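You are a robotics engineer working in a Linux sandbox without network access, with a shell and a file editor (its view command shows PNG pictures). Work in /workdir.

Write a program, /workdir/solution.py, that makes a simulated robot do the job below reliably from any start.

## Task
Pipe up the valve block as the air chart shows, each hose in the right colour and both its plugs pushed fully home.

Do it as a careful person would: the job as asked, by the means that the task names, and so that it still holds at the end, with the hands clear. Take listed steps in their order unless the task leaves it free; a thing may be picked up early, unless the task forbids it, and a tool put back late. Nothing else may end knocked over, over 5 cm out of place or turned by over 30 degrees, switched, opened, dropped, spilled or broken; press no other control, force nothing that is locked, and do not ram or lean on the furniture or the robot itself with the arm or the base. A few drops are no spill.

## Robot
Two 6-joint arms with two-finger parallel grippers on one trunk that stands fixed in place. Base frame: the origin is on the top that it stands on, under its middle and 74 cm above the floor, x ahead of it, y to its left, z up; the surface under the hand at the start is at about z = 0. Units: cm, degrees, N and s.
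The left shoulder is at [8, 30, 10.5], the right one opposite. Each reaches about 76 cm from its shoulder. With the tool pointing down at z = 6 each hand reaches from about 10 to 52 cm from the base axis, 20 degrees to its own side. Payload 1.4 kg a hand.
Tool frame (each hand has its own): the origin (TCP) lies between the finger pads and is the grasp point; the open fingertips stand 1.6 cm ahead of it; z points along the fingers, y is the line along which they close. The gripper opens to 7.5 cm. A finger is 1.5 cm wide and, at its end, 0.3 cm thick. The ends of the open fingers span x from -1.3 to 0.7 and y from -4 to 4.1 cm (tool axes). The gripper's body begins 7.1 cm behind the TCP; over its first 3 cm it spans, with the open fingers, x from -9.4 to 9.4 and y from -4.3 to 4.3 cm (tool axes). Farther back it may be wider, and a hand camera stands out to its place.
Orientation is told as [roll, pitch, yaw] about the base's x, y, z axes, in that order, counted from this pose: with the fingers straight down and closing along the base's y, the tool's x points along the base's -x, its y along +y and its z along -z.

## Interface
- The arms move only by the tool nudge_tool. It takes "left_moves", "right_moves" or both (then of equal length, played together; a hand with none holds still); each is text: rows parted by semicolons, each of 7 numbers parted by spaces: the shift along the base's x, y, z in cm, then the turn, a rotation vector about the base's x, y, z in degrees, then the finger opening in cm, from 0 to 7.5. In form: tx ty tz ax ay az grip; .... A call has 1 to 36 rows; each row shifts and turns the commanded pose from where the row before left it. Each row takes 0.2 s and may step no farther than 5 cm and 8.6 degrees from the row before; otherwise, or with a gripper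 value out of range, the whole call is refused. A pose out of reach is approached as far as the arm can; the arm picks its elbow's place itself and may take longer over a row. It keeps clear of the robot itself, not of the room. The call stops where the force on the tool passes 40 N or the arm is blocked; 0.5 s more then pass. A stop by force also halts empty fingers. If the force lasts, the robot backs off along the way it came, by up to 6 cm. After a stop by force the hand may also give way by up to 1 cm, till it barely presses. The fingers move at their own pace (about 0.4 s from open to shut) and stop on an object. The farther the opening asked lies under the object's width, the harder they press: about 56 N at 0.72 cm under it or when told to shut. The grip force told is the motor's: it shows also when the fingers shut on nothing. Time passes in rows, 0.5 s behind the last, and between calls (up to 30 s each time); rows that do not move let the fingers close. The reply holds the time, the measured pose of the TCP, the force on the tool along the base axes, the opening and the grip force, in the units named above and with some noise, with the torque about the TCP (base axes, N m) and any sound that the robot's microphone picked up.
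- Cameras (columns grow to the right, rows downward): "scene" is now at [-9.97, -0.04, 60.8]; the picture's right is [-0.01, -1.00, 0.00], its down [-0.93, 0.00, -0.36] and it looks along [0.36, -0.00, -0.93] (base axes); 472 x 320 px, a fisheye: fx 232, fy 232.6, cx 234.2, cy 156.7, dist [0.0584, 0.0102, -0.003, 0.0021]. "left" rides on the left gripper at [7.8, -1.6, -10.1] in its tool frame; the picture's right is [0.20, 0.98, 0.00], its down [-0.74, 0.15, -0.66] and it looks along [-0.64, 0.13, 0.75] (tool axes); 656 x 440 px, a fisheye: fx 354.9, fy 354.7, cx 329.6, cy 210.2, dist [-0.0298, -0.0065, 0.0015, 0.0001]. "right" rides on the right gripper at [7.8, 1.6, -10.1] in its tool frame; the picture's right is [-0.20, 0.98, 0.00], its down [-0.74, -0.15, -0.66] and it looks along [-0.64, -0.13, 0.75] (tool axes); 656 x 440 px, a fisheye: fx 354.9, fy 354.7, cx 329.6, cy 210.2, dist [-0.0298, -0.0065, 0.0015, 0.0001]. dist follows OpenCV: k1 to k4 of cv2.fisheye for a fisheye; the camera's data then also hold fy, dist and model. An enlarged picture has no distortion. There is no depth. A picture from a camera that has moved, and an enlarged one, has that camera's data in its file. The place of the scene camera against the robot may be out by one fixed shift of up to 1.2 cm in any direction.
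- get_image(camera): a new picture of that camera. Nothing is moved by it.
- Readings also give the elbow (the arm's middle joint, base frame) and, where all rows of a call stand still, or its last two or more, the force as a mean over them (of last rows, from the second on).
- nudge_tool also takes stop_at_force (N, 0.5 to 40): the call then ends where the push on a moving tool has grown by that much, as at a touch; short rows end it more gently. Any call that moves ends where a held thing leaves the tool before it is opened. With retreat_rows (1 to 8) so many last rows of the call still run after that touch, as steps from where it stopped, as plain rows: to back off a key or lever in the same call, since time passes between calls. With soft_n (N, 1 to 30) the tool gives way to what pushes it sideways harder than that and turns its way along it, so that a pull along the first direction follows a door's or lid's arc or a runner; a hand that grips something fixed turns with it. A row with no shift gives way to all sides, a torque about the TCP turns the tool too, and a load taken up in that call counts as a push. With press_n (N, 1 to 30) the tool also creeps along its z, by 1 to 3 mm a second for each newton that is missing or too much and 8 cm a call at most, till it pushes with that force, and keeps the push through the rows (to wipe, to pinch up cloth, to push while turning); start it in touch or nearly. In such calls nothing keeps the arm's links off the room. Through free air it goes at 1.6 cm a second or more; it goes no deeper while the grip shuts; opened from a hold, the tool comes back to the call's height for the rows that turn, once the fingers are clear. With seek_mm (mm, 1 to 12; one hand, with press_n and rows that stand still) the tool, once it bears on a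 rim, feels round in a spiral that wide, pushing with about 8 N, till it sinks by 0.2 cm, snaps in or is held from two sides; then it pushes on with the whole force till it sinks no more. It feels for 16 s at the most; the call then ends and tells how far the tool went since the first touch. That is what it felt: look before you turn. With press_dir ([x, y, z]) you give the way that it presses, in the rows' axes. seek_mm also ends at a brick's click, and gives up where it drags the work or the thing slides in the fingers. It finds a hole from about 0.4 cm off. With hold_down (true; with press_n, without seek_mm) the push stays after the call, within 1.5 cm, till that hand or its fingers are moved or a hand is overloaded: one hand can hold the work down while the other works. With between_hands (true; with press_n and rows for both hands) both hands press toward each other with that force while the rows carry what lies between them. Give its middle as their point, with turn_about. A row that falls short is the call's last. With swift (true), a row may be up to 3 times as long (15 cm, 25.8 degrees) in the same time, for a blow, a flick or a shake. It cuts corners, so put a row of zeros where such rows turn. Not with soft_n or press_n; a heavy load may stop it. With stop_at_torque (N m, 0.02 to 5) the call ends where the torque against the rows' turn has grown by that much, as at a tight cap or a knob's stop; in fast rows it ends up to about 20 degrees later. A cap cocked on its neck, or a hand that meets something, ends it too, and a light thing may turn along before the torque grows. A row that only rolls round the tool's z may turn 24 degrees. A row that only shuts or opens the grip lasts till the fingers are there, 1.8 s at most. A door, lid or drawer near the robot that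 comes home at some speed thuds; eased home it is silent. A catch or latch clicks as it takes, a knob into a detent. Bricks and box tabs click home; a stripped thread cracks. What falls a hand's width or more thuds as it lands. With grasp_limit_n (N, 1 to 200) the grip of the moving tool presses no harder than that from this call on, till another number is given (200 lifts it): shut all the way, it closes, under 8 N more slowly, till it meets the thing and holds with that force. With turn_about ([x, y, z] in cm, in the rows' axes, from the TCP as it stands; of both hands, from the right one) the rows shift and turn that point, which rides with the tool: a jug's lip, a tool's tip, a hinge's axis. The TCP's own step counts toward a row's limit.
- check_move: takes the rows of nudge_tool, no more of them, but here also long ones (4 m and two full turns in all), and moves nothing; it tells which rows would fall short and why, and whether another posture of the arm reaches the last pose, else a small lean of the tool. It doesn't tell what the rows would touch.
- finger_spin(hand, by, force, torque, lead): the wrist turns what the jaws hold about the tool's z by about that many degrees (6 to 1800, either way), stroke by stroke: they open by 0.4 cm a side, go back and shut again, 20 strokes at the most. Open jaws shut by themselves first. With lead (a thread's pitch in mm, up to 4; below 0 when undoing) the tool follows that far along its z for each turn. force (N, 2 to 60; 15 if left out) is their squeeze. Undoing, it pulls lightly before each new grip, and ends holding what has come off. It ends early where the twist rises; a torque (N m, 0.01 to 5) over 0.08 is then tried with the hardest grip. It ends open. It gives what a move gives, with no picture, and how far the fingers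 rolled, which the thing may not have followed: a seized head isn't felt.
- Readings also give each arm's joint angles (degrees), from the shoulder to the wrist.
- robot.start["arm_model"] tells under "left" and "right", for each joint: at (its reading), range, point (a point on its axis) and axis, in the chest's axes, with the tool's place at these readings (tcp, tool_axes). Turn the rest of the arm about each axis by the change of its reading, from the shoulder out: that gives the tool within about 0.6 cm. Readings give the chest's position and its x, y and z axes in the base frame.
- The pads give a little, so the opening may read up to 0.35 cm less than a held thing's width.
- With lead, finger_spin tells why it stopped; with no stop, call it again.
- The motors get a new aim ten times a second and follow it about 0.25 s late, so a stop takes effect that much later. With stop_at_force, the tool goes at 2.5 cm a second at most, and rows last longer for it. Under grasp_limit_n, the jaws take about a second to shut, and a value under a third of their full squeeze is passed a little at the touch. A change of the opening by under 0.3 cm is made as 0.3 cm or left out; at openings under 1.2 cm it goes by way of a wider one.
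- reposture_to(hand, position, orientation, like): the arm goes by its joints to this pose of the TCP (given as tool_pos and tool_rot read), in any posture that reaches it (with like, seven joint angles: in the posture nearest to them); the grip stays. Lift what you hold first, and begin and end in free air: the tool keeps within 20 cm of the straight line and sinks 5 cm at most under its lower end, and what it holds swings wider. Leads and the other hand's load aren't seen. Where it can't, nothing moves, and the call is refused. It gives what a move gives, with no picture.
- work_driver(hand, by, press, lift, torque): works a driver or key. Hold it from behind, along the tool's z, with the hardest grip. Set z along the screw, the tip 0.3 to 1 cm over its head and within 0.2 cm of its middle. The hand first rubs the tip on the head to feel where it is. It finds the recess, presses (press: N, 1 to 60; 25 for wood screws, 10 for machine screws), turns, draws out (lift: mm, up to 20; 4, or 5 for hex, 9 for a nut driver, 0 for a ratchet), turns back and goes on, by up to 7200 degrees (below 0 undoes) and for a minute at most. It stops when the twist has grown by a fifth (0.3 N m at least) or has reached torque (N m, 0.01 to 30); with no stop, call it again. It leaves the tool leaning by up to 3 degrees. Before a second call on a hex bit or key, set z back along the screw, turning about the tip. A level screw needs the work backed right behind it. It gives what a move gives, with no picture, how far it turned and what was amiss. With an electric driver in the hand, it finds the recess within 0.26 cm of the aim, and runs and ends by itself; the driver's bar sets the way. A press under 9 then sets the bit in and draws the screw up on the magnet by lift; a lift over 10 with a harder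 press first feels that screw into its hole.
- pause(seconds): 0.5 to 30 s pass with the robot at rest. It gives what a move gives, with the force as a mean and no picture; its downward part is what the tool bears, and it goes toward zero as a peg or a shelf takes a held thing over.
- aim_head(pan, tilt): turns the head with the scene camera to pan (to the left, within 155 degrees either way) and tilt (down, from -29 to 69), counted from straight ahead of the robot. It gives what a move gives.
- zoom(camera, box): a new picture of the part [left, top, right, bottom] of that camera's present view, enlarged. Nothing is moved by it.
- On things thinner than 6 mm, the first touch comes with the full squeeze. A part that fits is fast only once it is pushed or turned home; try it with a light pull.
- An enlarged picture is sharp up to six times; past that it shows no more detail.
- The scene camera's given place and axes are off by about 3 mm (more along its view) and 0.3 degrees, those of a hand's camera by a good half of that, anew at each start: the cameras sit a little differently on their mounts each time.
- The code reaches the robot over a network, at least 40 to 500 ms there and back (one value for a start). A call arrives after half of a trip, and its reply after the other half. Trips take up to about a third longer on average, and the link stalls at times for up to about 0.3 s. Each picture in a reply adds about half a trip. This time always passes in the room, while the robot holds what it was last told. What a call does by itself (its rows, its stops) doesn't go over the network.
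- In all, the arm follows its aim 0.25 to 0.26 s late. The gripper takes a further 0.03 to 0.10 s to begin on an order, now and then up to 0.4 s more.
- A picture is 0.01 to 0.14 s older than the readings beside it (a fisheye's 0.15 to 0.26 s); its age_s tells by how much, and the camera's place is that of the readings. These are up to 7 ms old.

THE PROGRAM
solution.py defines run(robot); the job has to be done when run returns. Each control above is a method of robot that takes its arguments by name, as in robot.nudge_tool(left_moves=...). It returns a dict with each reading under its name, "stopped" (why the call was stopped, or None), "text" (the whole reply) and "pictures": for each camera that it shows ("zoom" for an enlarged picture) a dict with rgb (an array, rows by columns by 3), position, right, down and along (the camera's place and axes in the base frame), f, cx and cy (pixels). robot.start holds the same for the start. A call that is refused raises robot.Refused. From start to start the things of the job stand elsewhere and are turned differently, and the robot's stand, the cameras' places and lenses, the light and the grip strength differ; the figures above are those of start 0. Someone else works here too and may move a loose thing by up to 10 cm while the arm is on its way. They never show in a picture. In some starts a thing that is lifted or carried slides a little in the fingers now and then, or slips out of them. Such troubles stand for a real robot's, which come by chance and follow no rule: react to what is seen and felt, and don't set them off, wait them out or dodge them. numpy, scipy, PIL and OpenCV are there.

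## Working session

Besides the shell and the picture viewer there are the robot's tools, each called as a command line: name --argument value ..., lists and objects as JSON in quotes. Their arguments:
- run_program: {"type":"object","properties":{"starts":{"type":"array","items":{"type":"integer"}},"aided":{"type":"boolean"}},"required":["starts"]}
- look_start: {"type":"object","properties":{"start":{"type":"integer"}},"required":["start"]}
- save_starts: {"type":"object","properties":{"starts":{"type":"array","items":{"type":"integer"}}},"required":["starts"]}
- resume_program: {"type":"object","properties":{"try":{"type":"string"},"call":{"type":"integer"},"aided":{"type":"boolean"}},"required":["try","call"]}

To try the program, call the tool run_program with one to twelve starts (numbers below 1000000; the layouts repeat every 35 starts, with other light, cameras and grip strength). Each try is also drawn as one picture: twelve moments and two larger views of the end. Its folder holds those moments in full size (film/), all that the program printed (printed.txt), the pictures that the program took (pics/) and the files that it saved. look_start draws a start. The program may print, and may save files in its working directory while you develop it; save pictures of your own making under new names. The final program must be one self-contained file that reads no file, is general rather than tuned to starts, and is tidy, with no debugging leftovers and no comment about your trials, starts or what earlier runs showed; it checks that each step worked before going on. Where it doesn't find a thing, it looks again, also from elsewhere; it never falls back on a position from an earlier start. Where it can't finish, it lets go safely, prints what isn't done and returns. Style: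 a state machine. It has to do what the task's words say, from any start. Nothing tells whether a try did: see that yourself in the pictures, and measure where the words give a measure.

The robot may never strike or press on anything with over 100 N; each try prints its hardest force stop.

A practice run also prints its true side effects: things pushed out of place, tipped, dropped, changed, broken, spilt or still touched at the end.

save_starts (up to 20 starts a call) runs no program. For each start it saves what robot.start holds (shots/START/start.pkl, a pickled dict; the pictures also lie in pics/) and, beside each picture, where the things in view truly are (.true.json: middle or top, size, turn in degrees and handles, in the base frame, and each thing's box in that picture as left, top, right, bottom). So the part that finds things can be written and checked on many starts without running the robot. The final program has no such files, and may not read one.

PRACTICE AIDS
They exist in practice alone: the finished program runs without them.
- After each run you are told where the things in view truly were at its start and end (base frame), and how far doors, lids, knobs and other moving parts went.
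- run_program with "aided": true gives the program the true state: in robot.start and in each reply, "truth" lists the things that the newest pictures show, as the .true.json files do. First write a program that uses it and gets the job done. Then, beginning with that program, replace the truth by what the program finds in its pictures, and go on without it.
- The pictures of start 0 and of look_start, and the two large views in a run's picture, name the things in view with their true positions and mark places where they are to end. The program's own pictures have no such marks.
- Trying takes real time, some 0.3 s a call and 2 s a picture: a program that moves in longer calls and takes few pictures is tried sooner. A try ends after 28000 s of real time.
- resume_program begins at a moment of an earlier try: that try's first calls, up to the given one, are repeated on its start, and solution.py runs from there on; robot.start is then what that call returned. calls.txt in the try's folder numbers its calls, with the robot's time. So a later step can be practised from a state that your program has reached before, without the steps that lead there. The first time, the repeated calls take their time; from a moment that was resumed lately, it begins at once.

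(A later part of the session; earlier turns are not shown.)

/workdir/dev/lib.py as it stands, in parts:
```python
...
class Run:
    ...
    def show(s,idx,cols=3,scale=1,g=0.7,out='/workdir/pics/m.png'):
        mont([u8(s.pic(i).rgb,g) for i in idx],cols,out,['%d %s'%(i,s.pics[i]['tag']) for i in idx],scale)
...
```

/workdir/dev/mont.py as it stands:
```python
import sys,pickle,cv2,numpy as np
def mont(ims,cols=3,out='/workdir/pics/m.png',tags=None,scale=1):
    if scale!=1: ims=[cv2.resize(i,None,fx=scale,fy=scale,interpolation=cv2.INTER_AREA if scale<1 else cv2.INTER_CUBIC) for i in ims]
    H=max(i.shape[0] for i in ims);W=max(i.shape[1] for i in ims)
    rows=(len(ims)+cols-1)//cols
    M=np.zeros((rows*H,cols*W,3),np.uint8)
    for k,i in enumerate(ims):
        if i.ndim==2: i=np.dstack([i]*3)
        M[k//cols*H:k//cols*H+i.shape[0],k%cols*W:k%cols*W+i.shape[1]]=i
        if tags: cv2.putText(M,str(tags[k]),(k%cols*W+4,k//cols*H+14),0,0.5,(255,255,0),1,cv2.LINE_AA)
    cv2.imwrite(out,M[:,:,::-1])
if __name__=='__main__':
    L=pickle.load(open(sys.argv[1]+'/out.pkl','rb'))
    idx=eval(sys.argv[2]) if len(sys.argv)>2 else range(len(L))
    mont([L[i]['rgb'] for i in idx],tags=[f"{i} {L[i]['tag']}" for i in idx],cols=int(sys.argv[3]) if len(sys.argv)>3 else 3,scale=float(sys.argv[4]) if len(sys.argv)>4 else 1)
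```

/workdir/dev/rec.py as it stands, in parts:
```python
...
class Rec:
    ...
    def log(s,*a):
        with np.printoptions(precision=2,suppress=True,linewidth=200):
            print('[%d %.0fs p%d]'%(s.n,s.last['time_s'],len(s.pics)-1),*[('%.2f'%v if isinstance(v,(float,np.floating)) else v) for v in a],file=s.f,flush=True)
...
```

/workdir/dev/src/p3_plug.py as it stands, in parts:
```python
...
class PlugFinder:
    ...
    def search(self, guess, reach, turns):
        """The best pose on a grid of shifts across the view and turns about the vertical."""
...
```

View /workdir/runs/013_start2/film.png

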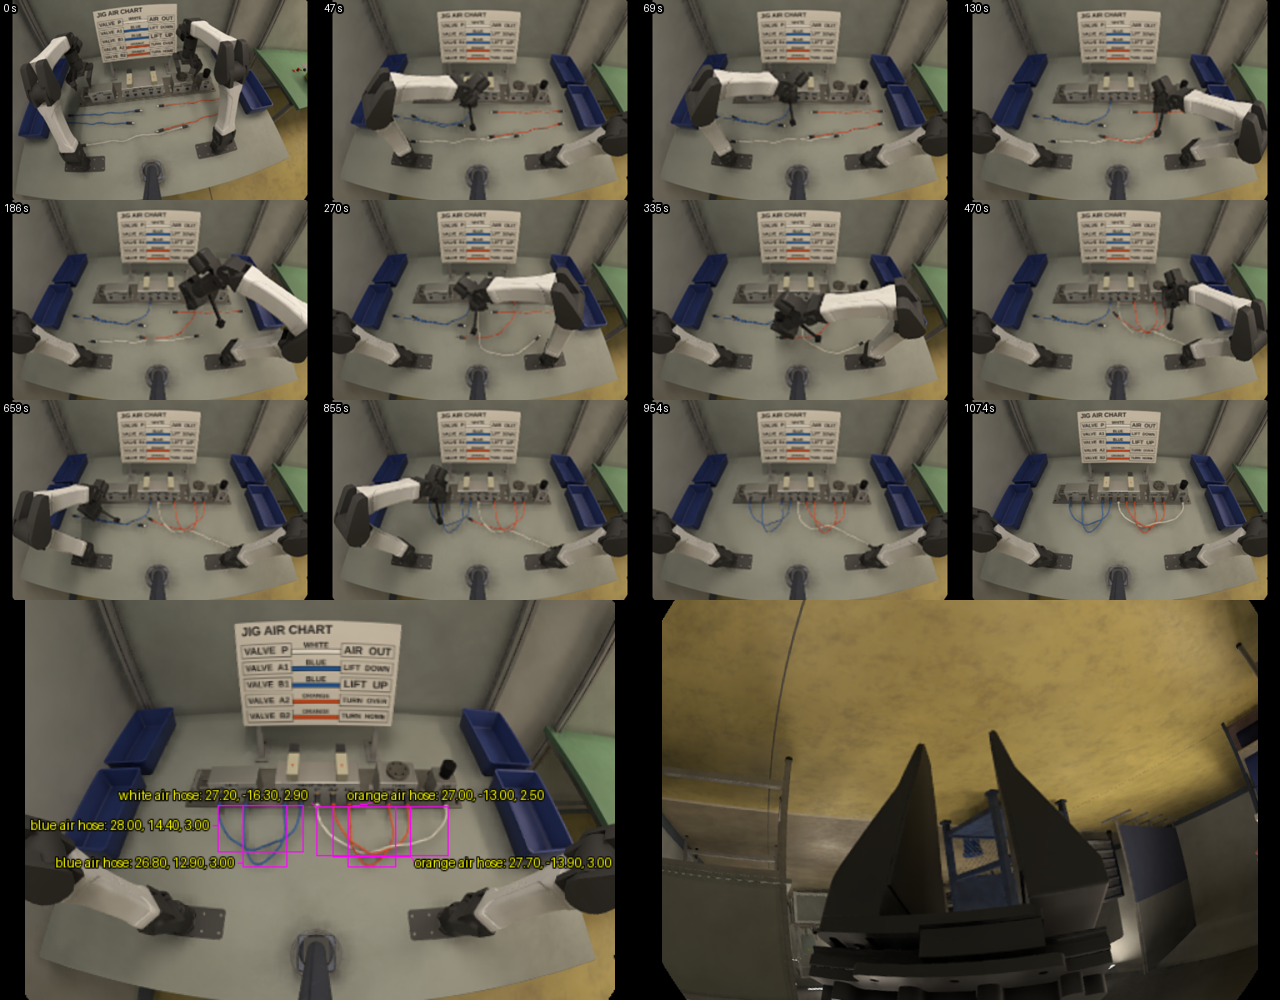

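```bash
cd /workdir; for r in 013_start0 013_start2; do echo == $r; grep -E "MOVE|SNAG|RESULT|UNSURE|stopped|offset|held" runs/$r/log.txt | sed -e 's/grip \[.*//' | cut -c1-200; done
```

```text
== 013_start0
[14 10s p10] MOVE fit 0.13 left blue [29.6   9.85  0.7 ] -90.00 port 3 (0, 0) 
[17 28s p11] offset [ 0.81 -1.81  0.  ] 0.78
[25 42s p15] held [ 0.23 -0.04 -0.26] along -0.34 pitch -0.70 0.59
[49 75s p24] RESULT True 1.54
[56 91s p27] MOVE fit -1.25 left blue [25.21 37.91  0.7 ] 67.50 port 0 (0, 0) 
[59 104s p28] offset [ 0.94 -0.64  0.  ] 0.79
[67 119s p32] held [ 0.01 -0.06 -0.27] along -0.17 pitch -1.10 0.61
[85 142s p39] held [ 0.   -0.06 -0.25] along -0.16 pitch -1.30 0.61
[109 174s p49] RESULT True 1.43
[115 185s p52]   hose white [(14.5, -18.1, -120, 0.96), (27.1, 28.9, 78, 0.0)] UNSURE
[115 185s p52] MOVE fit 0.70 right orange [15.13 10.75  0.7 ] 97.50 port 5 (0, 0) 
[118 201s p53] offset [1.43 0.08 0.  ] 0.85
[128 221s p58] held [0.17 0.06 0.26] along 0.03 pitch -0.00 0.64
[154 255s p68] RESULT True 1.54
[161 272s p71]   hose white [(16.5, -18.2, -128, 0.94), (26.8, 28.4, 78, 0.0)] UNSURE
[161 272s p71] MOVE fit 0.60 right orange [ 22.14 -26.13   0.7 ] -75.00 port 8 (15, 0) 
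[164 290s p72] offset [ 0.39 -0.83  0.  ] 0.66
[174 308s p77] held [ 0.58  0.08 -0.12] along -0.53 pitch 1.40 0.66
[198 338s p87] held [ 0.58  0.08 -0.18] along -0.57 pitch -0.50 0.65
[216 361s p94] held [ 0.56  0.1  -0.48] along -0.74 pitch -11.70 0.65
[249 403s p107] RESULT False -2.83
[266 420s p117] SNAG the fingers do not hold a plug's body
[273 434s p120]   hose white [(18.0, -18.9, -112, 0.96), (27.1, 28.9, 75, 0.0)] UNSURE
[273 434s p120] MOVE fit 0.84 left blue [10.59  6.29  0.7 ] -112.50 port 2 (0, 0) 
[276 450s p121] offset [ 0.33 -1.51  0.  ] 0.81
[284 469s p125] held [ 0.28 -0.03 -0.25] along -0.37 pitch -0.50 0.62
[310 505s p135] RESULT True 1.51
[317 520s p138]   hose white [(18.0, -18.9, -112, 0.97), (27.0, 28.4, 75, 0.0)] UNSURE
[317 520s p138] MOVE fit -1.32 left blue [21.07 42.15  0.7 ] 82.50 port 1 (0, 0) 
[320 534s p139] offset [ 0.98 -0.61  0.  ] 0.71
[328 554s p143] held [ 0.13 -0.06 -0.12] along -0.18 pitch 0.10 0.61
[352 586s p153] RESULT True 1.47
[359 600s p156]   hose white [(18.0, -18.9, -112, 0.97), (26.9, 28.4, 78, 0.0)] UNSURE
[359 600s p156] MOVE fit 4.09 right orange [ 32.48 -20.48   0.7 ] -30.00 port 8 (0, 14) 
[362 615s p157] offset [ 0.49 -0.4   0.  ] 0.77
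[372 631s p162] held [0.61 0.08 0.21] along -0.35 pitch 1.80 0.65
[390 655s p169] held [0.66 0.08 0.18] along -0.40 pitch 3.20 0.66
[415 688s p179] RESULT True 1.48
[422 702s p182]   hose white [(19.1, -18.9, -120, 0.94), (27.3, 28.9, 74, 0.0)] UNSURE
[422 702s p182] MOVE fit 3.35 left orange [ 31.8  -25.35   0.7 ] -90.00 port 7 (0, 14) 
[425 720s p183] offset [ 1.64 -3.45  0.  ] 0.51
[435 738s p188] held [ 0.42 -0.05 -0.12] along -0.41 pitch -0.70 0.67
[462 774s p198] RESULT True 1.56
[469 792s p201]   hose white [(19.9, -19.1, -120, 0.92), (28.7, 29.1, 72, 0.0)] UNSURE
[469 792s p201] MOVE fit 4.58 right orange [24.88  8.08  0.7 ] 60.00 port 6 (0, 0) 
[472 808s p202] offset [ 1.34 -0.1   0.  ] 0.74
[473 808s p203] SNAG the plug is not where it was
[480 823s p206]   hose orange [5, 8] UNSURE
[480 823s p206]   hose orange [7, (24.9, 8.1, 60, 0.39)] UNSURE
[480 823s p206]   hose white [(19.9, -19.1, -120, 0.92), (28.7, 29.1, 72, 0.0)] UNSURE
[480 823s p206] MOVE shift 0.03 left orange [24.88  8.08  0.7 ] 60.00 port None (0.0, 0.0) 
[483 840s p207] offset [ 0.48 -1.36  0.  ] 0.74
[485 844s p207]    . left n 8 [22.56, 0.87, 1.81] [-0.2, -7.7, -103.3] F [0.0, -0.1, 3.1] w 2.78 {'stop_at_force': 6} ["stopped in row 6 (left hand): the force on the tool changed by as much as was as
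[494 868s p210]   hose orange [7, (25.4, 14.6, 72, 0.0)] UNSURE
[494 868s p210] MOVE shift 0.44 left orange [25.36 14.55  0.6 ] 72.10 port None (0.0, 0.0) 
[497 884s p211] offset [ 0.4  -1.57  0.  ] 0.64
[499 888s p211]    . left n 8 [23.09, 5.03, 1.71] [-0.4, -7.9, -110.8] F [-0.5, 0.9, 2.2] w 2.76 {'stop_at_force': 6} ["stopped in row 6 (left hand): the force on the tool changed by as much as was as
[508 912s p214] MOVE fit 0.41 right white [23.07 29.95  0.7 ] 82.50 port 4 (0, 0) 
[511 930s p215] offset [1.8  0.54 0.  ] 0.81
[521 951s p220] held [-0.01  0.04  0.41] along 0.26 pitch -1.70 0.46
[539 973s p227] held [0.07 0.06 0.3 ] along 0.13 pitch -1.80 0.57
[563 1005s p236] RESULT True 1.52
[570 1020s p239] MOVE fit 4.58 right orange [23.41 12.91  0.7 ] 67.50 port 6 (0, 0) 
[573 1036s p240] offset [2.32 1.3  0.  ] 0.57
[583 1056s p245] held [0.31 0.07 0.12] along -0.17 pitch 0.60 0.66
[609 1090s p255] RESULT True 1.51
[616 1105s p258] MOVE fit 1.06 right white [ 28.   -26.55   0.7 ] -90.00 port 9 (15, 0) 
[619 1122s p259] offset [ 0.13 -1.68  0.  ] 0.53
[627 1135s p263] held [-0.1   0.05 -0.03] along 0.06 pitch 1.20 0.52
[645 1159s p270] held [-0.1   0.04 -0.04] along 0.05 pitch 0.50 0.52
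[669 1187s p280] held [-0.05  0.05 -0.04] along 0.02 pitch 2.80 0.54
[697 1224s p291] RESULT True 1.48
== 013_start2
[14 10s p10] MOVE fit 0.09 left blue [30.2   3.25  0.7 ] -90.00 port 3 (0, 0) 
[17 28s p11] offset [ 0.66 -2.64  0.  ] 0.70
[25 42s p15] held [ 0.19  0.13 -0.18] along -0.26 pitch 0.40 0.61
[58 81s p28] RESULT True 1.49
[65 96s p31] MOVE fit 0.74 right orange [ 23.67 -43.55   0.7 ] -82.50 port 7 (0, 0) 
[68 109s p32] offset [ 0.2  -1.16  0.  ] 0.80
[76 130s p36] held [ 0.12 -0.09  0.15] along -0.00 pitch -0.40 0.64
[100 160s p46] RESULT True 1.61
[107 174s p49] MOVE fit 2.72 right white [14.53 31.35  0.7 ] 97.50 port 4 (-15, 14) 
[110 192s p50] offset [-0.11  3.23  0.  ] 0.81
[120 218s p55] held [ 0.54 -0.12  0.53] along -0.09 pitch 1.40 0.36
[144 246s p65] held [ 0.76 -0.06  0.19] along -0.49 pitch 0.40 0.50
[162 269s p72] held [ 0.77 -0.06  0.16] along -0.51 pitch -0.00 0.50
[188 302s p82] RESULT True 1.37
[195 318s p85] MOVE fit -1.42 right orange [17.87  8.15  0.7 ] 82.50 port 6 (0, 0) 
[198 335s p86] offset [0.63 1.9  0.  ] 0.83
[206 354s p90] held [-0.06 -0.11  0.33] along 0.25 pitch -0.80 0.63
[233 389s p101] RESULT True 1.69
[240 404s p104]   hose white [4, (11.0, -33.8, -120, 0.0)] UNSURE
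[240 404s p104] MOVE fit 1.27 right orange [ 31.2  -46.15   0.7 ] -90.00 port 8 (15, 0) 
[242 416s p105] offset [ 0.2  -1.08  0.  ] 0.76
[250 436s p109] held [-0.22 -0.17  0.69] along 0.60 pitch -2.00 0.59
[279 475s p120] RESULT False -3.62
[292 489s p128] SNAG the fingers do not hold a plug's body
[299 502s p131]   hose white [4, (11.5, -33.9, -116, 0.0)] UNSURE
[299 502s p131] MOVE fit 0.63 right orange [ 29.53 -31.24   0.7 ] -52.50 port 8 (0, 0) 
[302 517s p132] offset [ 0.49 -0.44  0.  ] 0.78
[312 534s p137] held [ 0.24 -0.09  0.1 ] along -0.13 pitch 0.70 0.62
[336 563s p147] held [ 0.25 -0.09  0.08] along -0.15 pitch 0.50 0.61
[360 592s p157] held [ 0.27 -0.09  0.07] along -0.17 pitch 0.60 0.62
[385 625s p167] RESULT True 1.57
[392 638s p170]   hose white [4, (11.3, -33.8, -120, 0.0)] UNSURE
[392 638s p170] MOVE fit 2.94 left blue [28.34 34.53  0.7 ] 75.00 port 0 (0, 0) 
[395 655s p171] offset [ 0.09 -0.22  0.  ] 0.78
[403 670s p175] held [ 0.18  0.13 -0.28] along -0.31 pitch 3.20 0.61
[426 701s p184] RESULT True 1.41
[433 714s p187]   hose white [4, (11.3, -33.8, -120, 0.0)] UNSURE
[433 714s p187] MOVE fit 0.37 left blue [16.07  4.76  0.7 ] -127.50 port 2 (0, 0) 
[436 731s p188] offset [-0.48 -2.93 -0.  ] 0.69
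[444 747s p192] held [ 0.31  0.13 -0.22] along -0.38 pitch -0.00 0.62
[471 783s p202] RESULT True 1.50
[478 798s p205]   hose white [4, (11.3, -33.8, -120, 0.0)] UNSURE
[478 798s p205] MOVE fit -1.32 left blue [29.41 36.31  0.7 ] 67.50 port 1 (0, 0) 
[481 812s p206] offset [ 0.17 -0.06  0.  ] 0.79
[489 830s p210] held [0.13 0.13 0.02] along -0.09 pitch -0.00 0.62
[514 862s p220] RESULT True 1.49
[521 876s p223]   hose white [4, (11.3, -33.8, -120, 0.0)] UNSURE
[521 876s p223] MOVE fit 4.54 right orange [27.88  4.68  0.7 ] 60.00 port 5 (0, 0) 
[524 891s p224] offset [1.41 2.32 0.  ] 0.63
[532 898s p228]    . right n 2 [27.55, 3.41, 2.28] [-2.0, -41.6, 62.7] F [-6.81, -12.02, 24.21] w 1.18  ['stopped in row 1 (right hand): the force on the tool passed its limit at 40 N (the readings ar
[534 906s p229] held [ 0.1  -0.09  0.22] along 0.06 pitch 1.10 0.61
[559 937s p239] RESULT True 1.62
[566 954s p242] MOVE shift 3.41 left white [ 11.67 -34.04   0.7 ] -127.50 port None (0.0, 0.0) 
[569 971s p243] offset [-1.46 -2.73 -0.  ] 0.59
[571 975s p243]    . left n 9 [19.11, -23.45, 2.6] [0.2, -25.2, -124.3] F [-0.5, 3.5, -0.1] w 2.77 {'stop_at_force': 6} ["stopped in row 6 (left hand): the force on the tool changed by as much as was 
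[580 1000s p246] MOVE fit -1.17 right white [ 23.4  -36.35   0.7 ] -90.00 port 9 (0, 0) 
[583 1016s p247] offset [ 0.22 -0.31  0.  ] 0.72
[593 1031s p252] held [ 0.08 -0.1   0.13] along 0.01 pitch 2.30 0.53
[616 1062s p261] RESULT True 1.37
```

```bash
cd /workdir; f(){ awk -v a=$2 -v b=$3 '{n=substr($1,2)+0} n>=a&&n<=b' runs/$1/log.txt | grep -v STATE | sed -e 's/^\[\([0-9]*\) [0-9]*s \(p[0-9]*\)\]/\1 \2/' | cut -c1-170; }; f 013_start2 594 625; echo; f 013_start2 251 292
```

```text
594 p253    tip [-3.6   0.06 -0.73] tilt [ 0.    4.5  -3.35] tool [-3.62 35.8   3.35]
595 p253    . right n 5 [31.11, -33.65, 5.61] [-2.7, -41.0, 3.8] F [0.54, 0.03, 0.69] w 1.18  
596 p254    tip [-1.97  0.14 -0.18] tilt [-0.    0.15  0.2 ] tool [ 0.2  40.15  0.55]
597 p254    . right n 4 [32.02, -33.57, 5.55] [-3.4, -41.1, 4.7] F [-1.48, 0.22, -0.74] w 1.18  
598 p255    tip [-1.1   0.16 -0.25] tilt [-0.    0.02  0.58] tool [ 0.58 40.28  0.14]
599 p255    . right n 3 [32.67, -33.72, 5.77] [-3.8, -41.4, 4.9] F [-1.43, -0.09, -0.77] w 1.18  
600 p256    tip [-0.46  0.03 -0.  ] tilt [ 0.   -0.25  0.58] tool [ 0.58 40.55 -0.14]
601 p256    . right n 4 [33.2, -33.68, 5.75] [-3.8, -41.0, 5.0] F [-1.55, 0.16, -0.73] w 1.18  
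601 p256    bear 0.00 travel 0.54
602 p256    . right n 5 [33.46, -33.64, 5.86] [-3.9, -41.5, 4.9] F [-1.52, -0.11, -0.97] w 1.18  
602 p256    bear 3.00 travel 0.81
603 p256    . right n 5 [33.68, -33.69, 5.91] [-3.8, -41.6, 4.8] F [-3.18, 0.64, -2.26] w 1.18  
603 p256    bear 6.00 travel 1.03
604 p256    . right n 5 [33.99, -33.64, 5.94] [-3.6, -41.9, 4.7] F [-8.94, 1.59, -3.02] w 1.18  
604 p256    bear 9.00 travel 1.35
605 p256    . right n 5 [34.54, -33.64, 5.95] [-4.0, -42.1, 5.1] F [-12.23, 0.57, -3.07] w 1.18  
605 p256    bear 11.50 travel 1.90
606 p257    tip [1.15 0.06 0.02] tilt [ 0.   -0.39  0.45] tool [ 0.45 40.69 -0.24]
607 p257    . right n 5 [35.13, -33.61, 5.99] [-4.0, -42.2, 5.2] F [-13.68, 1.15, -1.77] w 1.18  ['heard: snap']
607 p257    bear 14.00 travel 2.49
608 p257    . right n 5 [35.19, -33.61, 5.92] [-3.6, -41.4, 4.8] F [-29.6, 0.9, 11.96] w 1.18  
608 p257    bear 16.00 travel 2.54
609 p258    tip [ 1.69  0.05 -0.03] tilt [-0.    0.54  0.38] tool [ 0.38 39.76 -0.02]
610 p258    . right n 15 [34.87, -33.65, 5.79] [-3.6, -40.9, 4.5] F [0.64, 0.3, -2.05] w 1.18  
610 p258    bear 0.00 travel 2.21
611 p259    tip [ 1.69  0.05 -0.03] tilt [-0.    0.31  0.34] tool [ 0.34 39.99 -0.07]
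612 p259    . right n 6 [34.76, -33.69, 5.71] [-3.8, -40.7, 4.5] F [6.15, -0.22, -3.05] w 1.18  
612 p259    bear 5.00 travel 0.10
613 p259    . right n 6 [34.4, -33.73, 5.6] [-3.7, -40.2, 4.2] F [7.69, -0.11, -2.83] w 1.18  
613 p259    bear 9.00 travel 0.47
614 p260    tip [ 1.53  0.05 -0.03] tilt [-0.    0.23  0.27] tool [ 0.27 40.07 -0.3 ]
615 p260    . right n 9 [34.54, -33.79, 5.81] [-3.7, -40.9, 4.3] F [0.96, 0.81, -0.28] w 1.18  
615 p260    bear 0.00 travel 0.31
616 p261    tip [ 1.37  0.05 -0.03] tilt [-0.    0.34  0.23] tool [ 0.23 39.96 -0.16]
616 p261 RESULT True 1.37
617 p261    . right n 2 [34.63, -33.8, 5.89] [-3.9, -41.3, 4.4] F [1.43, 0.06, -0.3] w 2.77  
618 p261    . right n 5 [32.87, -33.82, 8.25] [-4.4, -42.3, 4.4] F [0.6, 0.6, -0.7] w 2.77  
619 p261    . right n 34 [-21.44, -57.65, 19.12] [0.2, -29.7, -134.3] F [0.4, 1.3, -1.9] w 2.77  
622 p264 port 4 1.67 0.50 True
622 p264 port 9 1.37 0.47 True
622 p264 port 1 1.70 0.50 True
622 p264 port 2 1.73 0.51 True
622 p264 port 0 1.64 0.51 True
622 p264 port 3 1.73 0.51 True
622 p264 port 5 1.73 0.53 True
622 p264 port 8 1.70 0.54 True
622 p264 port 6 1.73 0.54 True
622 p264 port 7 1.70 0.54 True
622 p264   hose blue [1, 2] sure
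622 p264   hose blue [0, 3] sure
622 p264   hose orange [5, 8] sure
622 p264   hose orange [6, 7] sure
622 p264   hose white [4, 9] sure
622 p264   TRUE b(36.8,25.0,4.5) b(36.8,18.0,4.5) b(36.8,8.0,4.5) b(36.8,4.0,4.5) o(36.8,-4.0,4.5) o(36.8,-8.0,4.5) o(36.8,-18.0,4.5) o(36.8,-23.0,4.5) w(36.8,0.0,4.5) w(

251 p110    tip [-2.83 -0.69 -0.83] tilt [ 0.   -0.85 -2.72] tool [-2.69 36.85  2.06]
252 p110    . right n 5 [30.9, -22.49, 6.11] [-1.0, -37.7, 2.6] F [-1.04, -0.63, -1.02] w 1.18  
253 p111    tip [-1.68  0.18  0.01] tilt [ 0.   -0.55 -0.15] tool [-0.14 36.55  0.74]
254 p111    . right n 4 [31.48, -22.69, 6.08] [-2.0, -37.0, 3.4] F [-1.41, -0.7, -0.54] w 1.18  
255 p112    tip [-1.17  0.12 -0.07] tilt [-0.    0.08  0.36] tool [ 0.36 35.92 -0.05]
256 p112    . right n 4 [31.87, -22.84, 6.07] [-2.2, -36.7, 3.3] F [-1.15, -0.36, -0.94] w 1.18  
257 p113    tip [-0.8  -0.03 -0.11] tilt [-0.    0.49  0.24] tool [ 0.24 35.51 -0.21]
258 p113    . right n 3 [32.23, -22.92, 6.2] [-2.0, -36.6, 2.9] F [-0.21, 0.32, -0.67] w 1.18  
259 p114    tip [-0.45 -0.1  -0.01] tilt [ 0.    0.57 -0.06] tool [-0.06 35.43 -0.06]
260 p114    . right n 3 [32.37, -22.66, 6.22] [-1.9, -37.1, 3.2] F [-0.05, -0.16, 0.73] w 1.18  
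261 p115    tip [-0.26  0.05  0.07] tilt [-0.    0.11  0.07] tool [ 0.07 35.89  0.11]
262 p115    . right n 3 [32.59, -22.76, 6.1] [-2.1, -36.9, 3.2] F [-1.66, -0.36, -0.66] w 1.18  
262 p115    bear 0.00 travel 0.26
263 p115    . right n 5 [33.18, -22.58, 6.49] [-1.5, -38.6, 2.8] F [-0.69, 0.92, -0.83] w 1.18  
263 p115    bear 3.00 travel 0.88
264 p115    . right n 6 [33.32, -22.68, 6.16] [-1.8, -37.3, 3.0] F [-10.53, 0.08, 1.32] w 1.18  
264 p115    bear 6.00 travel 0.99
265 p115    . right n 5 [33.39, -22.67, 6.14] [-2.0, -37.1, 3.2] F [-12.56, -1.01, 2.14] w 1.18  
265 p115    bear 9.00 travel 1.06
266 p115    . right n 4 [33.47, -22.73, 6.17] [-2.1, -37.2, 3.2] F [-14.46, -0.44, 2.67] w 1.18  
266 p115    bear 11.50 travel 1.14
267 p116    tip [ 0.52  0.25 -0.15] tilt [-0.    0.65  0.53] tool [ 0.52 35.35  0.14]
268 p116    . right n 4 [33.51, -22.76, 6.16] [-1.8, -37.3, 3.1] F [-15.85, 0.39, 5.99] w 1.18  
268 p116    bear 14.00 travel 1.18
269 p116    . right n 4 [33.55, -22.71, 6.16] [-2.1, -37.2, 3.3] F [-22.32, -2.66, 4.29] w 1.18  
269 p116    bear 16.00 travel 1.22
270 p116    . right n 4 [33.58, -22.73, 6.2] [-2.2, -37.3, 3.4] F [-16.99, -1.41, 0.5] w 1.18  
270 p116    bear 18.00 travel 1.25
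271 p116    . right n 4 [33.67, -22.77, 6.21] [-2.2, -37.3, 3.4] F [-25.16, -0.93, 1.35] w 1.18  
271 p116    bear 20.00 travel 1.34
272 p117    tip [ 0.52  0.26 -0.27] tilt [-0.    1.05  0.69] tool [ 0.69 34.95  0.06]
273 p117    . right n 18 [33.18, -22.53, 5.99] [-2.0, -36.6, 3.8] F [-0.67, -0.51, 0.63] w 1.18  
273 p117    bear 0.00 travel 0.84
274 p118    tip [ 0.52  0.26 -0.18] tilt [-0.    0.56  0.71] tool [ 0.71 35.44  0.02]
275 p118    . right n 6 [31.87, -22.95, 5.29] [-2.9, -33.0, 4.4] F [-0.22, -0.29, -1.02] w 1.18  
275 p118    bear 5.00 travel 1.38
276 p118    . right n 8 [28.94, -23.34, 4.68] [-3.4, -29.2, 5.3] F [1.49, 0.36, -0.06] w 1.18  
276 p118    bear 9.00 travel 4.42
277 p119    tip [-3.86 -0.55 -2.07] tilt [-0.    7.78  1.27] tool [ 1.51 28.22 -1.68]
278 p119    . right n 6 [29.01, -22.48, 6.09] [-2.0, -36.8, 4.0] F [1.34, -0.34, 0.62] w 1.18  
278 p119    bear 0.00 travel 4.16
279 p120    tip [-3.62  0.29 -0.12] tilt [-0.    0.32  0.86] tool [ 0.86 35.68 -0.07]
279 p120 RESULT False -3.62
280 p120    . right n 2 [29.0, -22.59, 6.08] [-1.9, -36.9, 3.7] F [1.05, 0.39, 0.37] w 2.77  
282 p122 sight [ 37.53 -22.74   5.01] -10.31 -0.19 0.43 moved [ 1.37  0.05 -0.02]
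283 p122    . right n 10 [33.27, -23.28, 7.28] [-2.0, -39.2, 2.2] F [-1.64, -0.05, -0.6] w 2.77  
285 p124 sight [ 36.65 -22.96   5.03] 14.51 0.10 0.25 moved [0.07 0.02 0.13]
286 p124    . right n 6 [34.76, -22.87, 5.83] [-1.7, -39.7, 2.5] F [-0.09, 0.36, 1.16] w 2.77  
288 p126 sight [ 37.28 -22.99   5.15] -9.37 0.02 0.30 moved [ 0.71 -0.01  0.31]
289 p126    . right n 3 [34.7, -22.95, 5.64] [-2.3, -39.3, 3.3] F [-0.32, 0.14, 0.55] w 2.77  
291 p128 sight [ 36.78 -22.83   4.97] 1.09 -0.12 0.32 moved [0.22 0.11 0.13]
292 p128    . right n 2 [34.71, -22.95, 5.6] [-2.3, -39.2, 3.3] F [-1.37, -0.34, -0.26] w 0.00  
292 p128 SNAG the fingers do not hold a plug's body
```

```bash
cd /workdir; grep -E "TRUE|port [0-9] (None|[0-9])" runs/013_start2/log.txt | tail -24 | cut -c1-220;  grep -E "TRUE" runs/013_start0/log.txt | tail -3 | cut -c1-250; ls -la --time-style=full-iso runs/013_start0 | head
```

```text
[566 954s p242] port 6 1.73 0.54 True
[566 954s p242] port 7 1.70 0.54 True
[566 954s p242]   TRUE b(36.8,25.0,4.5) b(36.8,18.0,4.5) b(36.8,8.0,4.5) b(36.8,4.0,4.5) o(36.8,-4.0,4.5) o(36.8,-8.0,4.5) o(36.8,-18.0,4.5) o(36.8,-23.0,4.5) w(36.8,0.0,4.5) w(12.1,-34.1,0.7)
[580 1000s p246] port 4 1.67 0.50 True
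[580 1000s p246] port 1 1.67 0.50 True
[580 1000s p246] port 2 1.73 0.51 True
[580 1000s p246] port 0 1.64 0.51 True
[580 1000s p246] port 3 1.73 0.51 True
[580 1000s p246] port 5 1.76 0.54 True
[580 1000s p246] port 8 1.70 0.54 True
[580 1000s p246] port 6 1.73 0.54 True
[580 1000s p246] port 7 1.70 0.54 True
[580 1000s p246]   TRUE b(36.8,25.0,4.5) b(36.8,18.0,4.5) b(36.8,8.0,4.5) b(36.8,4.0,4.5) o(36.8,-4.0,4.5) o(36.8,-8.0,4.5) o(36.8,-18.0,4.5) o(36.8,-23.0,4.5) w(36.8,0.0,4.5) w(23.7,-36.2,0.7)
[622 1073s p264] port 4 1.67 0.50 True
[622 1073s p264] port 9 1.37 0.47 True
[622 1073s p264] port 1 1.70 0.50 True
[622 1073s p264] port 2 1.73 0.51 True
[622 1073s p264] port 0 1.64 0.51 True
[622 1073s p264] port 3 1.73 0.51 True
[622 1073s p264] port 5 1.73 0.53 True
[622 1073s p264] port 8 1.70 0.54 True
[622 1073s p264] port 6 1.73 0.54 True
[622 1073s p264] port 7 1.70 0.54 True
[622 1073s p264]   TRUE b(36.8,25.0,4.5) b(36.8,18.0,4.5) b(36.8,8.0,4.5) b(36.8,4.0,4.5) o(36.8,-4.0,4.5) o(36.8,-8.0,4.5) o(36.8,-18.0,4.5) o(36.8,-23.0,4.5) w(36.8,0.0,4.5) w(36.5,-33.5,4.5)
[570 1020s p239]   TRUE b(36.8,30.0,4.5) b(36.8,23.0,4.5) b(36.8,13.0,4.5) b(36.8,9.0,4.5) o(24.2,12.5,0.7) o(36.8,1.0,4.5) o(36.8,-13.0,4.5) o(36.8,-18.0,4.5) w(36.8,5.0,4.5) w(25.6,-24.5,0.8)
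[616 1105s p258]   TRUE b(36.8,30.0,4.5) b(36.8,23.0,4.5) b(36.8,13.0,4.5) b(36.8,9.0,4.5) o(36.8,1.0,4.5) o(36.8,-3.0,4.5) o(36.8,-13.0,4.5) o(36.8,-18.0,4.5) w(36.8,5.0,4.5) w(28.7,-26.3,0.8)
[704 1236s p294]   TRUE b(36.8,30.0,4.5) b(36.8,23.0,4.5) b(36.8,13.0,4.5) b(36.8,9.0,4.5) o(36.8,1.0,4.5) o(36.8,-3.0,4.5) o(36.8,-13.0,4.5) o(36.8,-18.0,4.5) w(36.8,5.0,4.5) w(36.7,-28.5,4.5)
total 2760
drwxr-xr-x  4 agent agent    4096 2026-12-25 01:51:20.563175481 +0000 .
drwxr-xr-x 35 agent agent    4096 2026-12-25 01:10:41.851072620 +0000 ..
-rw-r--r--  1 agent agent   15294 1970-01-01 00:00:00.000000000 +0000 calls.txt
drwxr-xr-x  2 agent agent    4096 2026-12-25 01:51:20.447175476 +0000 film
-rw-r--r--  1 agent agent 1298083 1970-01-01 00:00:00.000000000 +0000 film.png
-rw-r--r--  1 agent agent   88513 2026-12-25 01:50:30.879173385 +0000 log.txt
drwxr-xr-x  2 agent agent   20480 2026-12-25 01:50:28.764312612 +0000 pics
-rw-r--r--  1 agent agent      22 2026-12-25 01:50:30.879173385 +0000 printed.txt
-rw-r--r--  1 agent agent 1298122 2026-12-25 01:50:30.899173386 +0000 rec.pkl
```

```bash
cd /workdir; cat > dev/sumlog.py <<'EOF'
import re,sys,glob
def tips(lines): return [float(re.search(r'tip \[\s*(\S+)',l).group(1)) for l in lines if ' tip [' in l]
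for d in sorted(sum([glob.glob('/workdir/runs/'+a) for a in sys.argv[1:]],[])):
    L=open(d+'/log.txt').read().split('\n'); print('==',d[14:])
    st=[i for i,l in enumerate(L) if 'STATE' in l]+[len(L)]
    for a,b in zip(st,st[1:]):
        name=L[a].split()[-1]; seg=L[a:b]; call=L[a].split()[0][1:]
        if name=='plan':
            for l in seg:
                if 'MOVE' in l: print(call,re.sub(r'grip.*','',l.split('] ',1)[1]))
        if name=='align':
            t=[re.search(r'tip (\[[^]]*\])',l).group(1) for l in seg if ' tip [' in l]
            print('     align n%d'%len(t),t[-1] if t else '',end='')
        if name in('push','tug'):
            o=[]
            for l in seg:
                m=re.search(r'F \[([^]]*)\]',l)
                if m: F=[float(v) for v in m.group(1).split(',')]; s='*' if 'snap' in l else ''; s+='!' if 'stopped' in l else ''
                if ' bear ' in l: o.append('%g:%.0f%s'%(float(l.split()[-3]),-F[0],s))
                if ' tip [' in l: o.append('<%s>'%(' '.join(re.search(r'tip \[([^]]*)\]',l).group(1).split()[:3 if name=='push' and not any('<' in x for x in o) else 1])))
            print(' ' if name=='push' else '        tug',*o)
        for l in seg:
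            if 'SNAG' in l: print('   ',l[:160])
EOF
python dev/sumlog.py '013*'
```

```text
== 013_start0
14 MOVE fit 0.13 left blue [29.6   9.85  0.7 ] -90.00 port 3 (0, 0) 
     align n4 [-0.53 -0.01  0.04]  0:3 3:3 6:3 9:6 11.5:14 <1.04 0.03 0.09> 14:19 16:18* 18:26 <1.55> 0:2
        tug <1.55> 5:-2 9:-7 <1.54> 0:-0 <1.54>
56 MOVE fit -1.25 left blue [25.21 37.91  0.7 ] 67.50 port 0 (0, 0) 
     align n5 [-0.37 -0.02 -0.01]  0:8 3:3 6:13 9:19 11.5:21 <-0.12 -0. -0.04> 0:-0
     align n5 [-0.36 -0.04 -0.01]  0:8 3:1 6:9 9:9 11.5:14* <1.44 0.03 0.1> 14:28 <1.45> 0:4
        tug <1.44> 5:1 9:-7 <1.42> 0:2 <1.43>
115 MOVE fit 0.70 right orange [15.13 10.75  0.7 ] 97.50 port 5 (0, 0) 
     align n5 [-0.41  0.   -0.03]  0:3 3:2 6:6 9:7 11.5:14 <1.06 0.03 0.07> 14:19 16:17* 18:23 <1.55> 0:5
        tug <1.55> 5:1 9:-4 <1.55> 0:1 <1.54>
161 MOVE fit 0.60 right orange [ 22.14 -26.13   0.7 ] -75.00 port 8 (15, 0) 
     align n8 [-0.18  0.06  0.04]  0:3 3:2 6:3 9:9 11.5:14 <-0.09 -0.03 -0.23> 0:-1
     align n5 [-0.36 -0.01 -0.05]  0:2 3:3 6:6 9:13 11.5:14 <-0.12 0. -0.2> 0:-0
     align n8 [-0.29  0.05  0.13]  0:2 3:1 6:5 9:11 11.5:14 <0.51 -0.07 -0.02> 14:20 16:23 18:23 20:24 <0.54> 0:-0
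        tug <0.5> 5:-0 9:-1 <-3.22> 0:-2 <-2.83>
    [266 420s p117] SNAG the fingers do not hold a plug's body
273 MOVE fit 0.84 left blue [10.59  6.29  0.7 ] -112.50 port 2 (0, 0) 
     align n5 [-0.33 -0.04 -0.04]  0:5 3:4 6:7 9:11 11.5:7 <0.79 0.03 0.11> 14:18 16:21* 18:28 <1.52> 0:3
        tug <1.52> 5:-1 9:-4 <1.51> 0:0 <1.51>
317 MOVE fit -1.32 left blue [21.07 42.15  0.7 ] 82.50 port 1 (0, 0) 
     align n5 [-0.43 -0.03 -0.05]  0:7 3:2 6:8 9:11 11.5:16* <1.47 0. 0.09> 14:27 <1.48> 0:3
        tug <1.48> 5:-1 9:-7 <1.47> 0:2 <1.47>
359 MOVE fit 4.09 right orange [ 32.48 -20.48   0.7 ] -30.00 port 8 (0, 14) 
     align n5 [-0.33  0.   -0.01]  0:4 3:7 6:6 9:13 11.5:15 <-0.06 -0.01 -0.2> 0:1
     align n5 [-0.35 -0.04  0.01]  0:4 3:6 6:11 9:8 11.5:12 <0.94 0.06 0.07> 14:16* 16:28 <1.49> 0:1
        tug <1.49> 5:-1 9:-7 <1.48> 0:-0 <1.48>
422 MOVE fit 3.35 left orange [ 31.8  -25.35   0.7 ] -90.00 port 7 (0, 14) 
     align n5 [-0.42  0.05  0.02]  0:2 3:3 6:6 9:9 11.5:12 <1.03 0.04 0.07> 14:16 16:19 18:18* 20:24 <1.56> 0:3
        tug <1.56> 5:-0 9:-5 <1.56> 0:0 <1.56>
469 MOVE fit 4.58 right orange [24.88  8.08  0.7 ] 60.00 port 6 (0, 0) 
    [473 808s p203] SNAG the plug is not where it was
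480 MOVE shift 0.03 left orange [24.88  8.08  0.7 ] 60.00 port None (0.0, 0.0) 
494 MOVE shift 0.44 left orange [25.36 14.55  0.6 ] 72.10 port None (0.0, 0.0) 
508 MOVE fit 0.41 right white [23.07 29.95  0.7 ] 82.50 port 4 (0, 0) 
     align n5 [-0.37  0.   -0.04]  0:1 3:3 6:7 9:11 11.5:12 <0.06 -0.19 -0.14> 0:1
     align n4 [-0.51  0.01  0.07]  0:2 3:4 6:7 9:7 11.5:14 <1.02 0.03 0.06> 14:18 16:18* 18:23 <1.52> 0:3
        tug <1.52> 5:0 9:-4 <1.52> 0:0 <1.52>
570 MOVE fit 4.58 right orange [23.41 12.91  0.7 ] 67.50 port 6 (0, 0) 
     align n5 [-0.33 -0.08 -0.04]  0:4 3:3 6:7 9:8 11.5:15 <1.03 0.04 0.07> 14:19 16:18* 18:25 <1.51> 0:4
        tug <1.51> 5:-0 9:-5 <1.51> 0:1 <1.51>
616 MOVE fit 1.06 right white [ 28.   -26.55   0.7 ] -90.00 port 9 (15, 0) 
     align n5 [-0.31 -0.06  0.02]  0:3 3:6 6:8 9:12 11.5:15 <0.06 -0.03 -0.18> 0:-1
     align n8 [-0.11  0.05 -0.  ]  0:2 3:3 6:8 9:14 11.5:16 <0.05 0.06 -0.16> 0:-0
     align n6 [-0.24 -0.05  0.21]  0:1 3:0 6:5 9:7 11.5:6 <0.89 0.04 0.12> 14:18 16:18* 18:31 <1.6> 0:0
        tug <1.6> 5:-5 9:-10 <1.49> 0:-2 <1.48>
== 013_start2
14 MOVE fit 0.09 left blue [30.2   3.25  0.7 ] -90.00 port 3 (0, 0) 
     align n8 [-0.2  -0.06 -0.01]  0:1 3:2 6:5 9:5 11.5:8 <0.46 0.01 0.08> 14:12 16:18 18:17* 20:24 <1.5> 0:-0
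        tug <1.5> 5:-1 9:-8 <1.49> 0:-1 <1.49>
65 MOVE fit 0.74 right orange [ 23.67 -43.55   0.7 ] -82.50 port 7 (0, 0) 
     align n5 [-0.36 -0.05 -0.07]  0:4 3:8 6:4 9:9 11.5:15* <1.61 0.01 0.04> 14:25 <1.62> 0:5
        tug <1.62> 5:-1 9:-7 <1.62> 0:-0 <1.61>
107 MOVE fit 2.72 right white [14.53 31.35  0.7 ] 97.50 port 4 (-15, 14) 
     align n8 [-0.17  0.08  0.02]  0:1 3:1 6:7 9:10 11.5:12 <0.19 0.13 0.16> 0:-1
     align n5 [-0.36  0.01 -0.05]  0:3 3:2 6:4 9:9 11.5:13 <-0.2 0.04 -0.2> 0:-1
     align n5 [-0.41 -0.05  0.14]  0:5 3:7 6:8 9:9 11.5:11 <0.81 0.06 0.2> 14:16 16:17* 18:24 <1.38> 0:4
        tug <1.38> 5:2 9:-4 <1.37> 0:0 <1.37>
195 MOVE fit -1.42 right orange [17.87  8.15  0.7 ] 82.50 port 6 (0, 0) 
     align n6 [-0.31 -0.04 -0.01]  0:1 3:2 6:7 9:7 11.5:16 <1.22 -0.03 0.03> 14:15* 16:23 <1.7> 0:2
        tug <1.69> 5:-1 9:-5 <1.69> 0:-0 <1.69>
240 MOVE fit 1.27 right orange [ 31.2  -46.15   0.7 ] -90.00 port 8 (15, 0) 
     align n6 [-0.26  0.05  0.07]  0:2 3:1 6:11 9:13 11.5:14 <0.52 0.25 -0.15> 14:16 16:22 18:17 20:25 <0.52> 0:1
        tug <0.52> 5:0 9:-1 <-3.86> 0:-1 <-3.62>
    [292 489s p128] SNAG the fingers do not hold a plug's body
299 MOVE fit 0.63 right orange [ 29.53 -31.24   0.7 ] -52.50 port 8 (0, 0) 
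     align n8 [-0.14 -0.06  0.03]  0:3 3:3 6:5 9:13 11.5:17 <0.01 -0.14 -0.17> 0:0
     align n8 [-0.17  0.08 -0.03]  0:2 3:4 6:6 9:14 11.5:17 <-0. 0.14 -0.33> 0:3
     align n5 [-0.42  0.02  0.12]  0:2 3:4 6:8 9:9 11.5:17 <1.14 0.02 0.05> 14:14* 16:26 <1.58> 0:1
        tug <1.57> 5:-2 9:-7 <1.57> 0:-2 <1.57>
392 MOVE fit 2.94 left blue [28.34 34.53  0.7 ] 75.00 port 0 (0, 0) 
     align n4 [-0.52 -0.04 -0.01]  0:3 3:1 6:4 9:5 11.5:14 <0.95 0.04 0.04> 14:12* 16:26 <1.46> 0:4
        tug <1.46> 5:-3 9:-8 <1.42> 0:2 <1.41>
433 MOVE fit 0.37 left blue [16.07  4.76  0.7 ] -127.50 port 2 (0, 0) 
     align n5 [-0.33 -0.04 -0.  ]  0:2 3:5 6:7 9:7 11.5:14 <1. 0.01 0.05> 14:19 16:18 18:17* 20:26 <1.5> 0:1
        tug <1.5> 5:-0 9:-4 <1.5> 0:1 <1.5>
478 MOVE fit -1.32 left blue [29.41 36.31  0.7 ] 67.50 port 1 (0, 0) 
     align n5 [-0.38 -0.04 -0.03]  0:5 3:6 6:6 9:7 11.5:16 <1.03 0.02 0.05> 14:19* 16:26 <1.5> 0:1
        tug <1.5> 5:-2 9:-6 <1.5> 0:0 <1.49>
521 MOVE fit 4.54 right orange [27.88  4.68  0.7 ] 60.00 port 5 (0, 0) 
     align n5 [-0.26 -0.04 -0.06]  0:1 3:4 6:6 9:10 11.5:14 <1.14 0.04 0.05> 14:16* 16:24 <1.62> 0:4
        tug <1.62> 5:-0 9:-3 <1.62> 0:2 <1.62>
566 MOVE shift 3.41 left white [ 11.67 -34.04   0.7 ] -127.50 port None (0.0, 0.0) 
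580 MOVE fit -1.17 right white [ 23.4  -36.35   0.7 ] -90.00 port 9 (0, 0) 
     align n4 [-0.46  0.03 -0.  ]  0:2 3:2 6:3 9:9 11.5:12 <1.15 0.06 0.02> 14:14* 16:30 <1.69> 0:-1
        tug <1.69> 5:-6 9:-8 <1.53> 0:-1 <1.37>
```

```bash
cd /workdir; f(){ awk -v a=$2 -v b=$3 '{n=substr($1,2)+0} n>=a&&n<=b' runs/$1/log.txt | grep -v STATE | sed -e 's/^\[\([0-9]*\) [0-9]*s \(p[0-9]*\)\]/\1 \2/' | cut -c1-190; }; f 013_start2 523 534; f 013_start2 242 250; cat > dev/v.py <<'EOF'
from lib import *
r=Run(sys.argv[1]); r.show(eval(sys.argv[2]),int(sys.argv[3]) if len(sys.argv)>3 else 3,float(sys.argv[4]) if len(sys.argv)>4 else 0.75)
EOF
cd dev; python v.py 013_start2 "[108,109,137,224,227,228]"
```

```text
523 p223    . right n 12 [26.4, 2.81, 6.82] [0.1, -37.4, 59.3] F [-0.8, 0.6, 1.0] w 2.77  
524 p224 offset [1.41 2.32 0.  ] 0.63
525 p225 sight [27.85  4.96  1.21] 61.21 0.03 0.63 moved [-0.02  0.29  0.51]
526 p225    . right n 3 [27.09, 3.41, 4.0] [0.1, -39.3, 60.8] F [1.2, 0.6, 0.5] w 2.77  
527 p226 sight [27.85  4.85  1.1 ] 61.43 0.03 0.62 moved [-0.   -0.11 -0.1 ]
528 p226    . right n 4 [27.08, 3.12, 2.16] [0.4, -39.5, 61.1] F [-5.8, -6.0, 18.3] w 2.75  
529 p227 sight [27.74  4.85  1.02] 61.77 0.04 0.68 moved [-0.11 -0.   -0.08]
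530 p227    . right n 2 [26.86, 3.18, 1.99] [-0.3, -40.2, 61.9] F [-8.2, -10.9, 24.5] w 2.75  
531 p228 sight [27.6   5.    0.92] 62.12 0.05 0.68 moved [-0.15  0.15 -0.11]
531 p228 at grip [0.08 0.18 0.35]
532 p228    . right n 2 [27.55, 3.41, 2.28] [-2.0, -41.6, 62.7] F [-6.81, -12.02, 24.21] w 1.18  ['stopped in row 1 (right hand): the force on the tool passed its limit at 40 N (the readings
533 p228    . right n 17 [29.17, -4.47, 5.06] [-0.3, -36.2, 0.4] F [-1.0, 0.3, 0.3] w 1.18 {'stop_at_force': 18} 
534 p229 held [ 0.1  -0.09  0.22] along 0.06 pitch 1.10 0.61
242 p105 offset [ 0.2  -1.08  0.  ] 0.76
243 p106 sight [ 31.41 -46.07   1.  ] -88.24 0.03 0.58 moved [0.21 0.08 0.3 ]
244 p106    . right n 3 [30.99, -44.09, 3.69] [0.1, -39.3, -73.9] F [1.1, -1.3, 1.7] w 2.80  
245 p107 sight [ 31.56 -45.88   1.04] -87.72 0.03 0.59 moved [0.15 0.19 0.04]
246 p107    . right n 4 [30.99, -44.07, 2.03] [-0.6, -39.9, -72.6] F [-2.1, 1.8, 5.1] w 2.83  
247 p108 sight [ 31.49 -45.75   1.01] -87.45 0.02 0.61 moved [-0.07  0.13 -0.03]
247 p108 at grip [0.19 0.26 0.12]
248 p108    . right n 2 [30.9, -44.29, 2.03] [-1.4, -40.3, -72.2] F [-1.82, 1.2, 3.86] w 1.18  
249 p108    . right n 19 [29.74, -23.2, 5.25] [0.7, -38.0, -1.1] F [-0.8, 0.1, 1.0] w 1.18 {'stop_at_force': 18} 
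250 p109 held [-0.22 -0.17  0.69] along 0.60 pitch -2.00 0.59[ WARN:0@0.317] global loadsave.cpp:275 findDecoder imread_('/workdir/runs/013_start2/pics/248_zoom.png'): can't open/read file: check file path/integrity
Traceback (most recent call last):
  File "/workdir/dev/v.py", line 2, in <module>
    r=Run(sys.argv[1]); r.show(eval(sys.argv[2]),int(sys.argv[3]) if len(sys.argv)>3 else 3,float(sys.argv[4]) if len(sys.argv)>4 else 0.75)
                        ~~~~~~^^^^^^^^^^^^^^^^^^^^^^^^^^^^^^^^^^^^^^^^^^^^^^^^^^^^^^^^^^^^^^^^^^^^^^^^^^^^^^^^^^^^^^^^^^^^^^^^^^^^^^^^^^^^^^
  File "/workdir/dev/lib.py", line 44, in show
    mont([u8(s.pic(i).rgb,g) for i in idx],cols,out,['%d %s'%(i,s.pics[i]['tag']) for i in idx],scale)
             ~~~~~^^^
  File "/workdir/dev/lib.py", line 36, in pic
    p=s.raw(i); g=None
  File "/workdir/dev/lib.py", line 34, in raw
    p=dict(s.pics[i]); p['rgb']=cv2.imread('%s/pics/%03d_%s.png'%(s.dir,p['call']+1,p['kind']))[...,::-1]; return p
                                ~~~~~~~~~~~~~~~~~~~~~~~~~~~~~~~~~~~~~~~~~~~~~~~~~~~~~~~~~~~~~~~^^^^^^^^^^
TypeError: 'NoneType' object is not subscriptable
```

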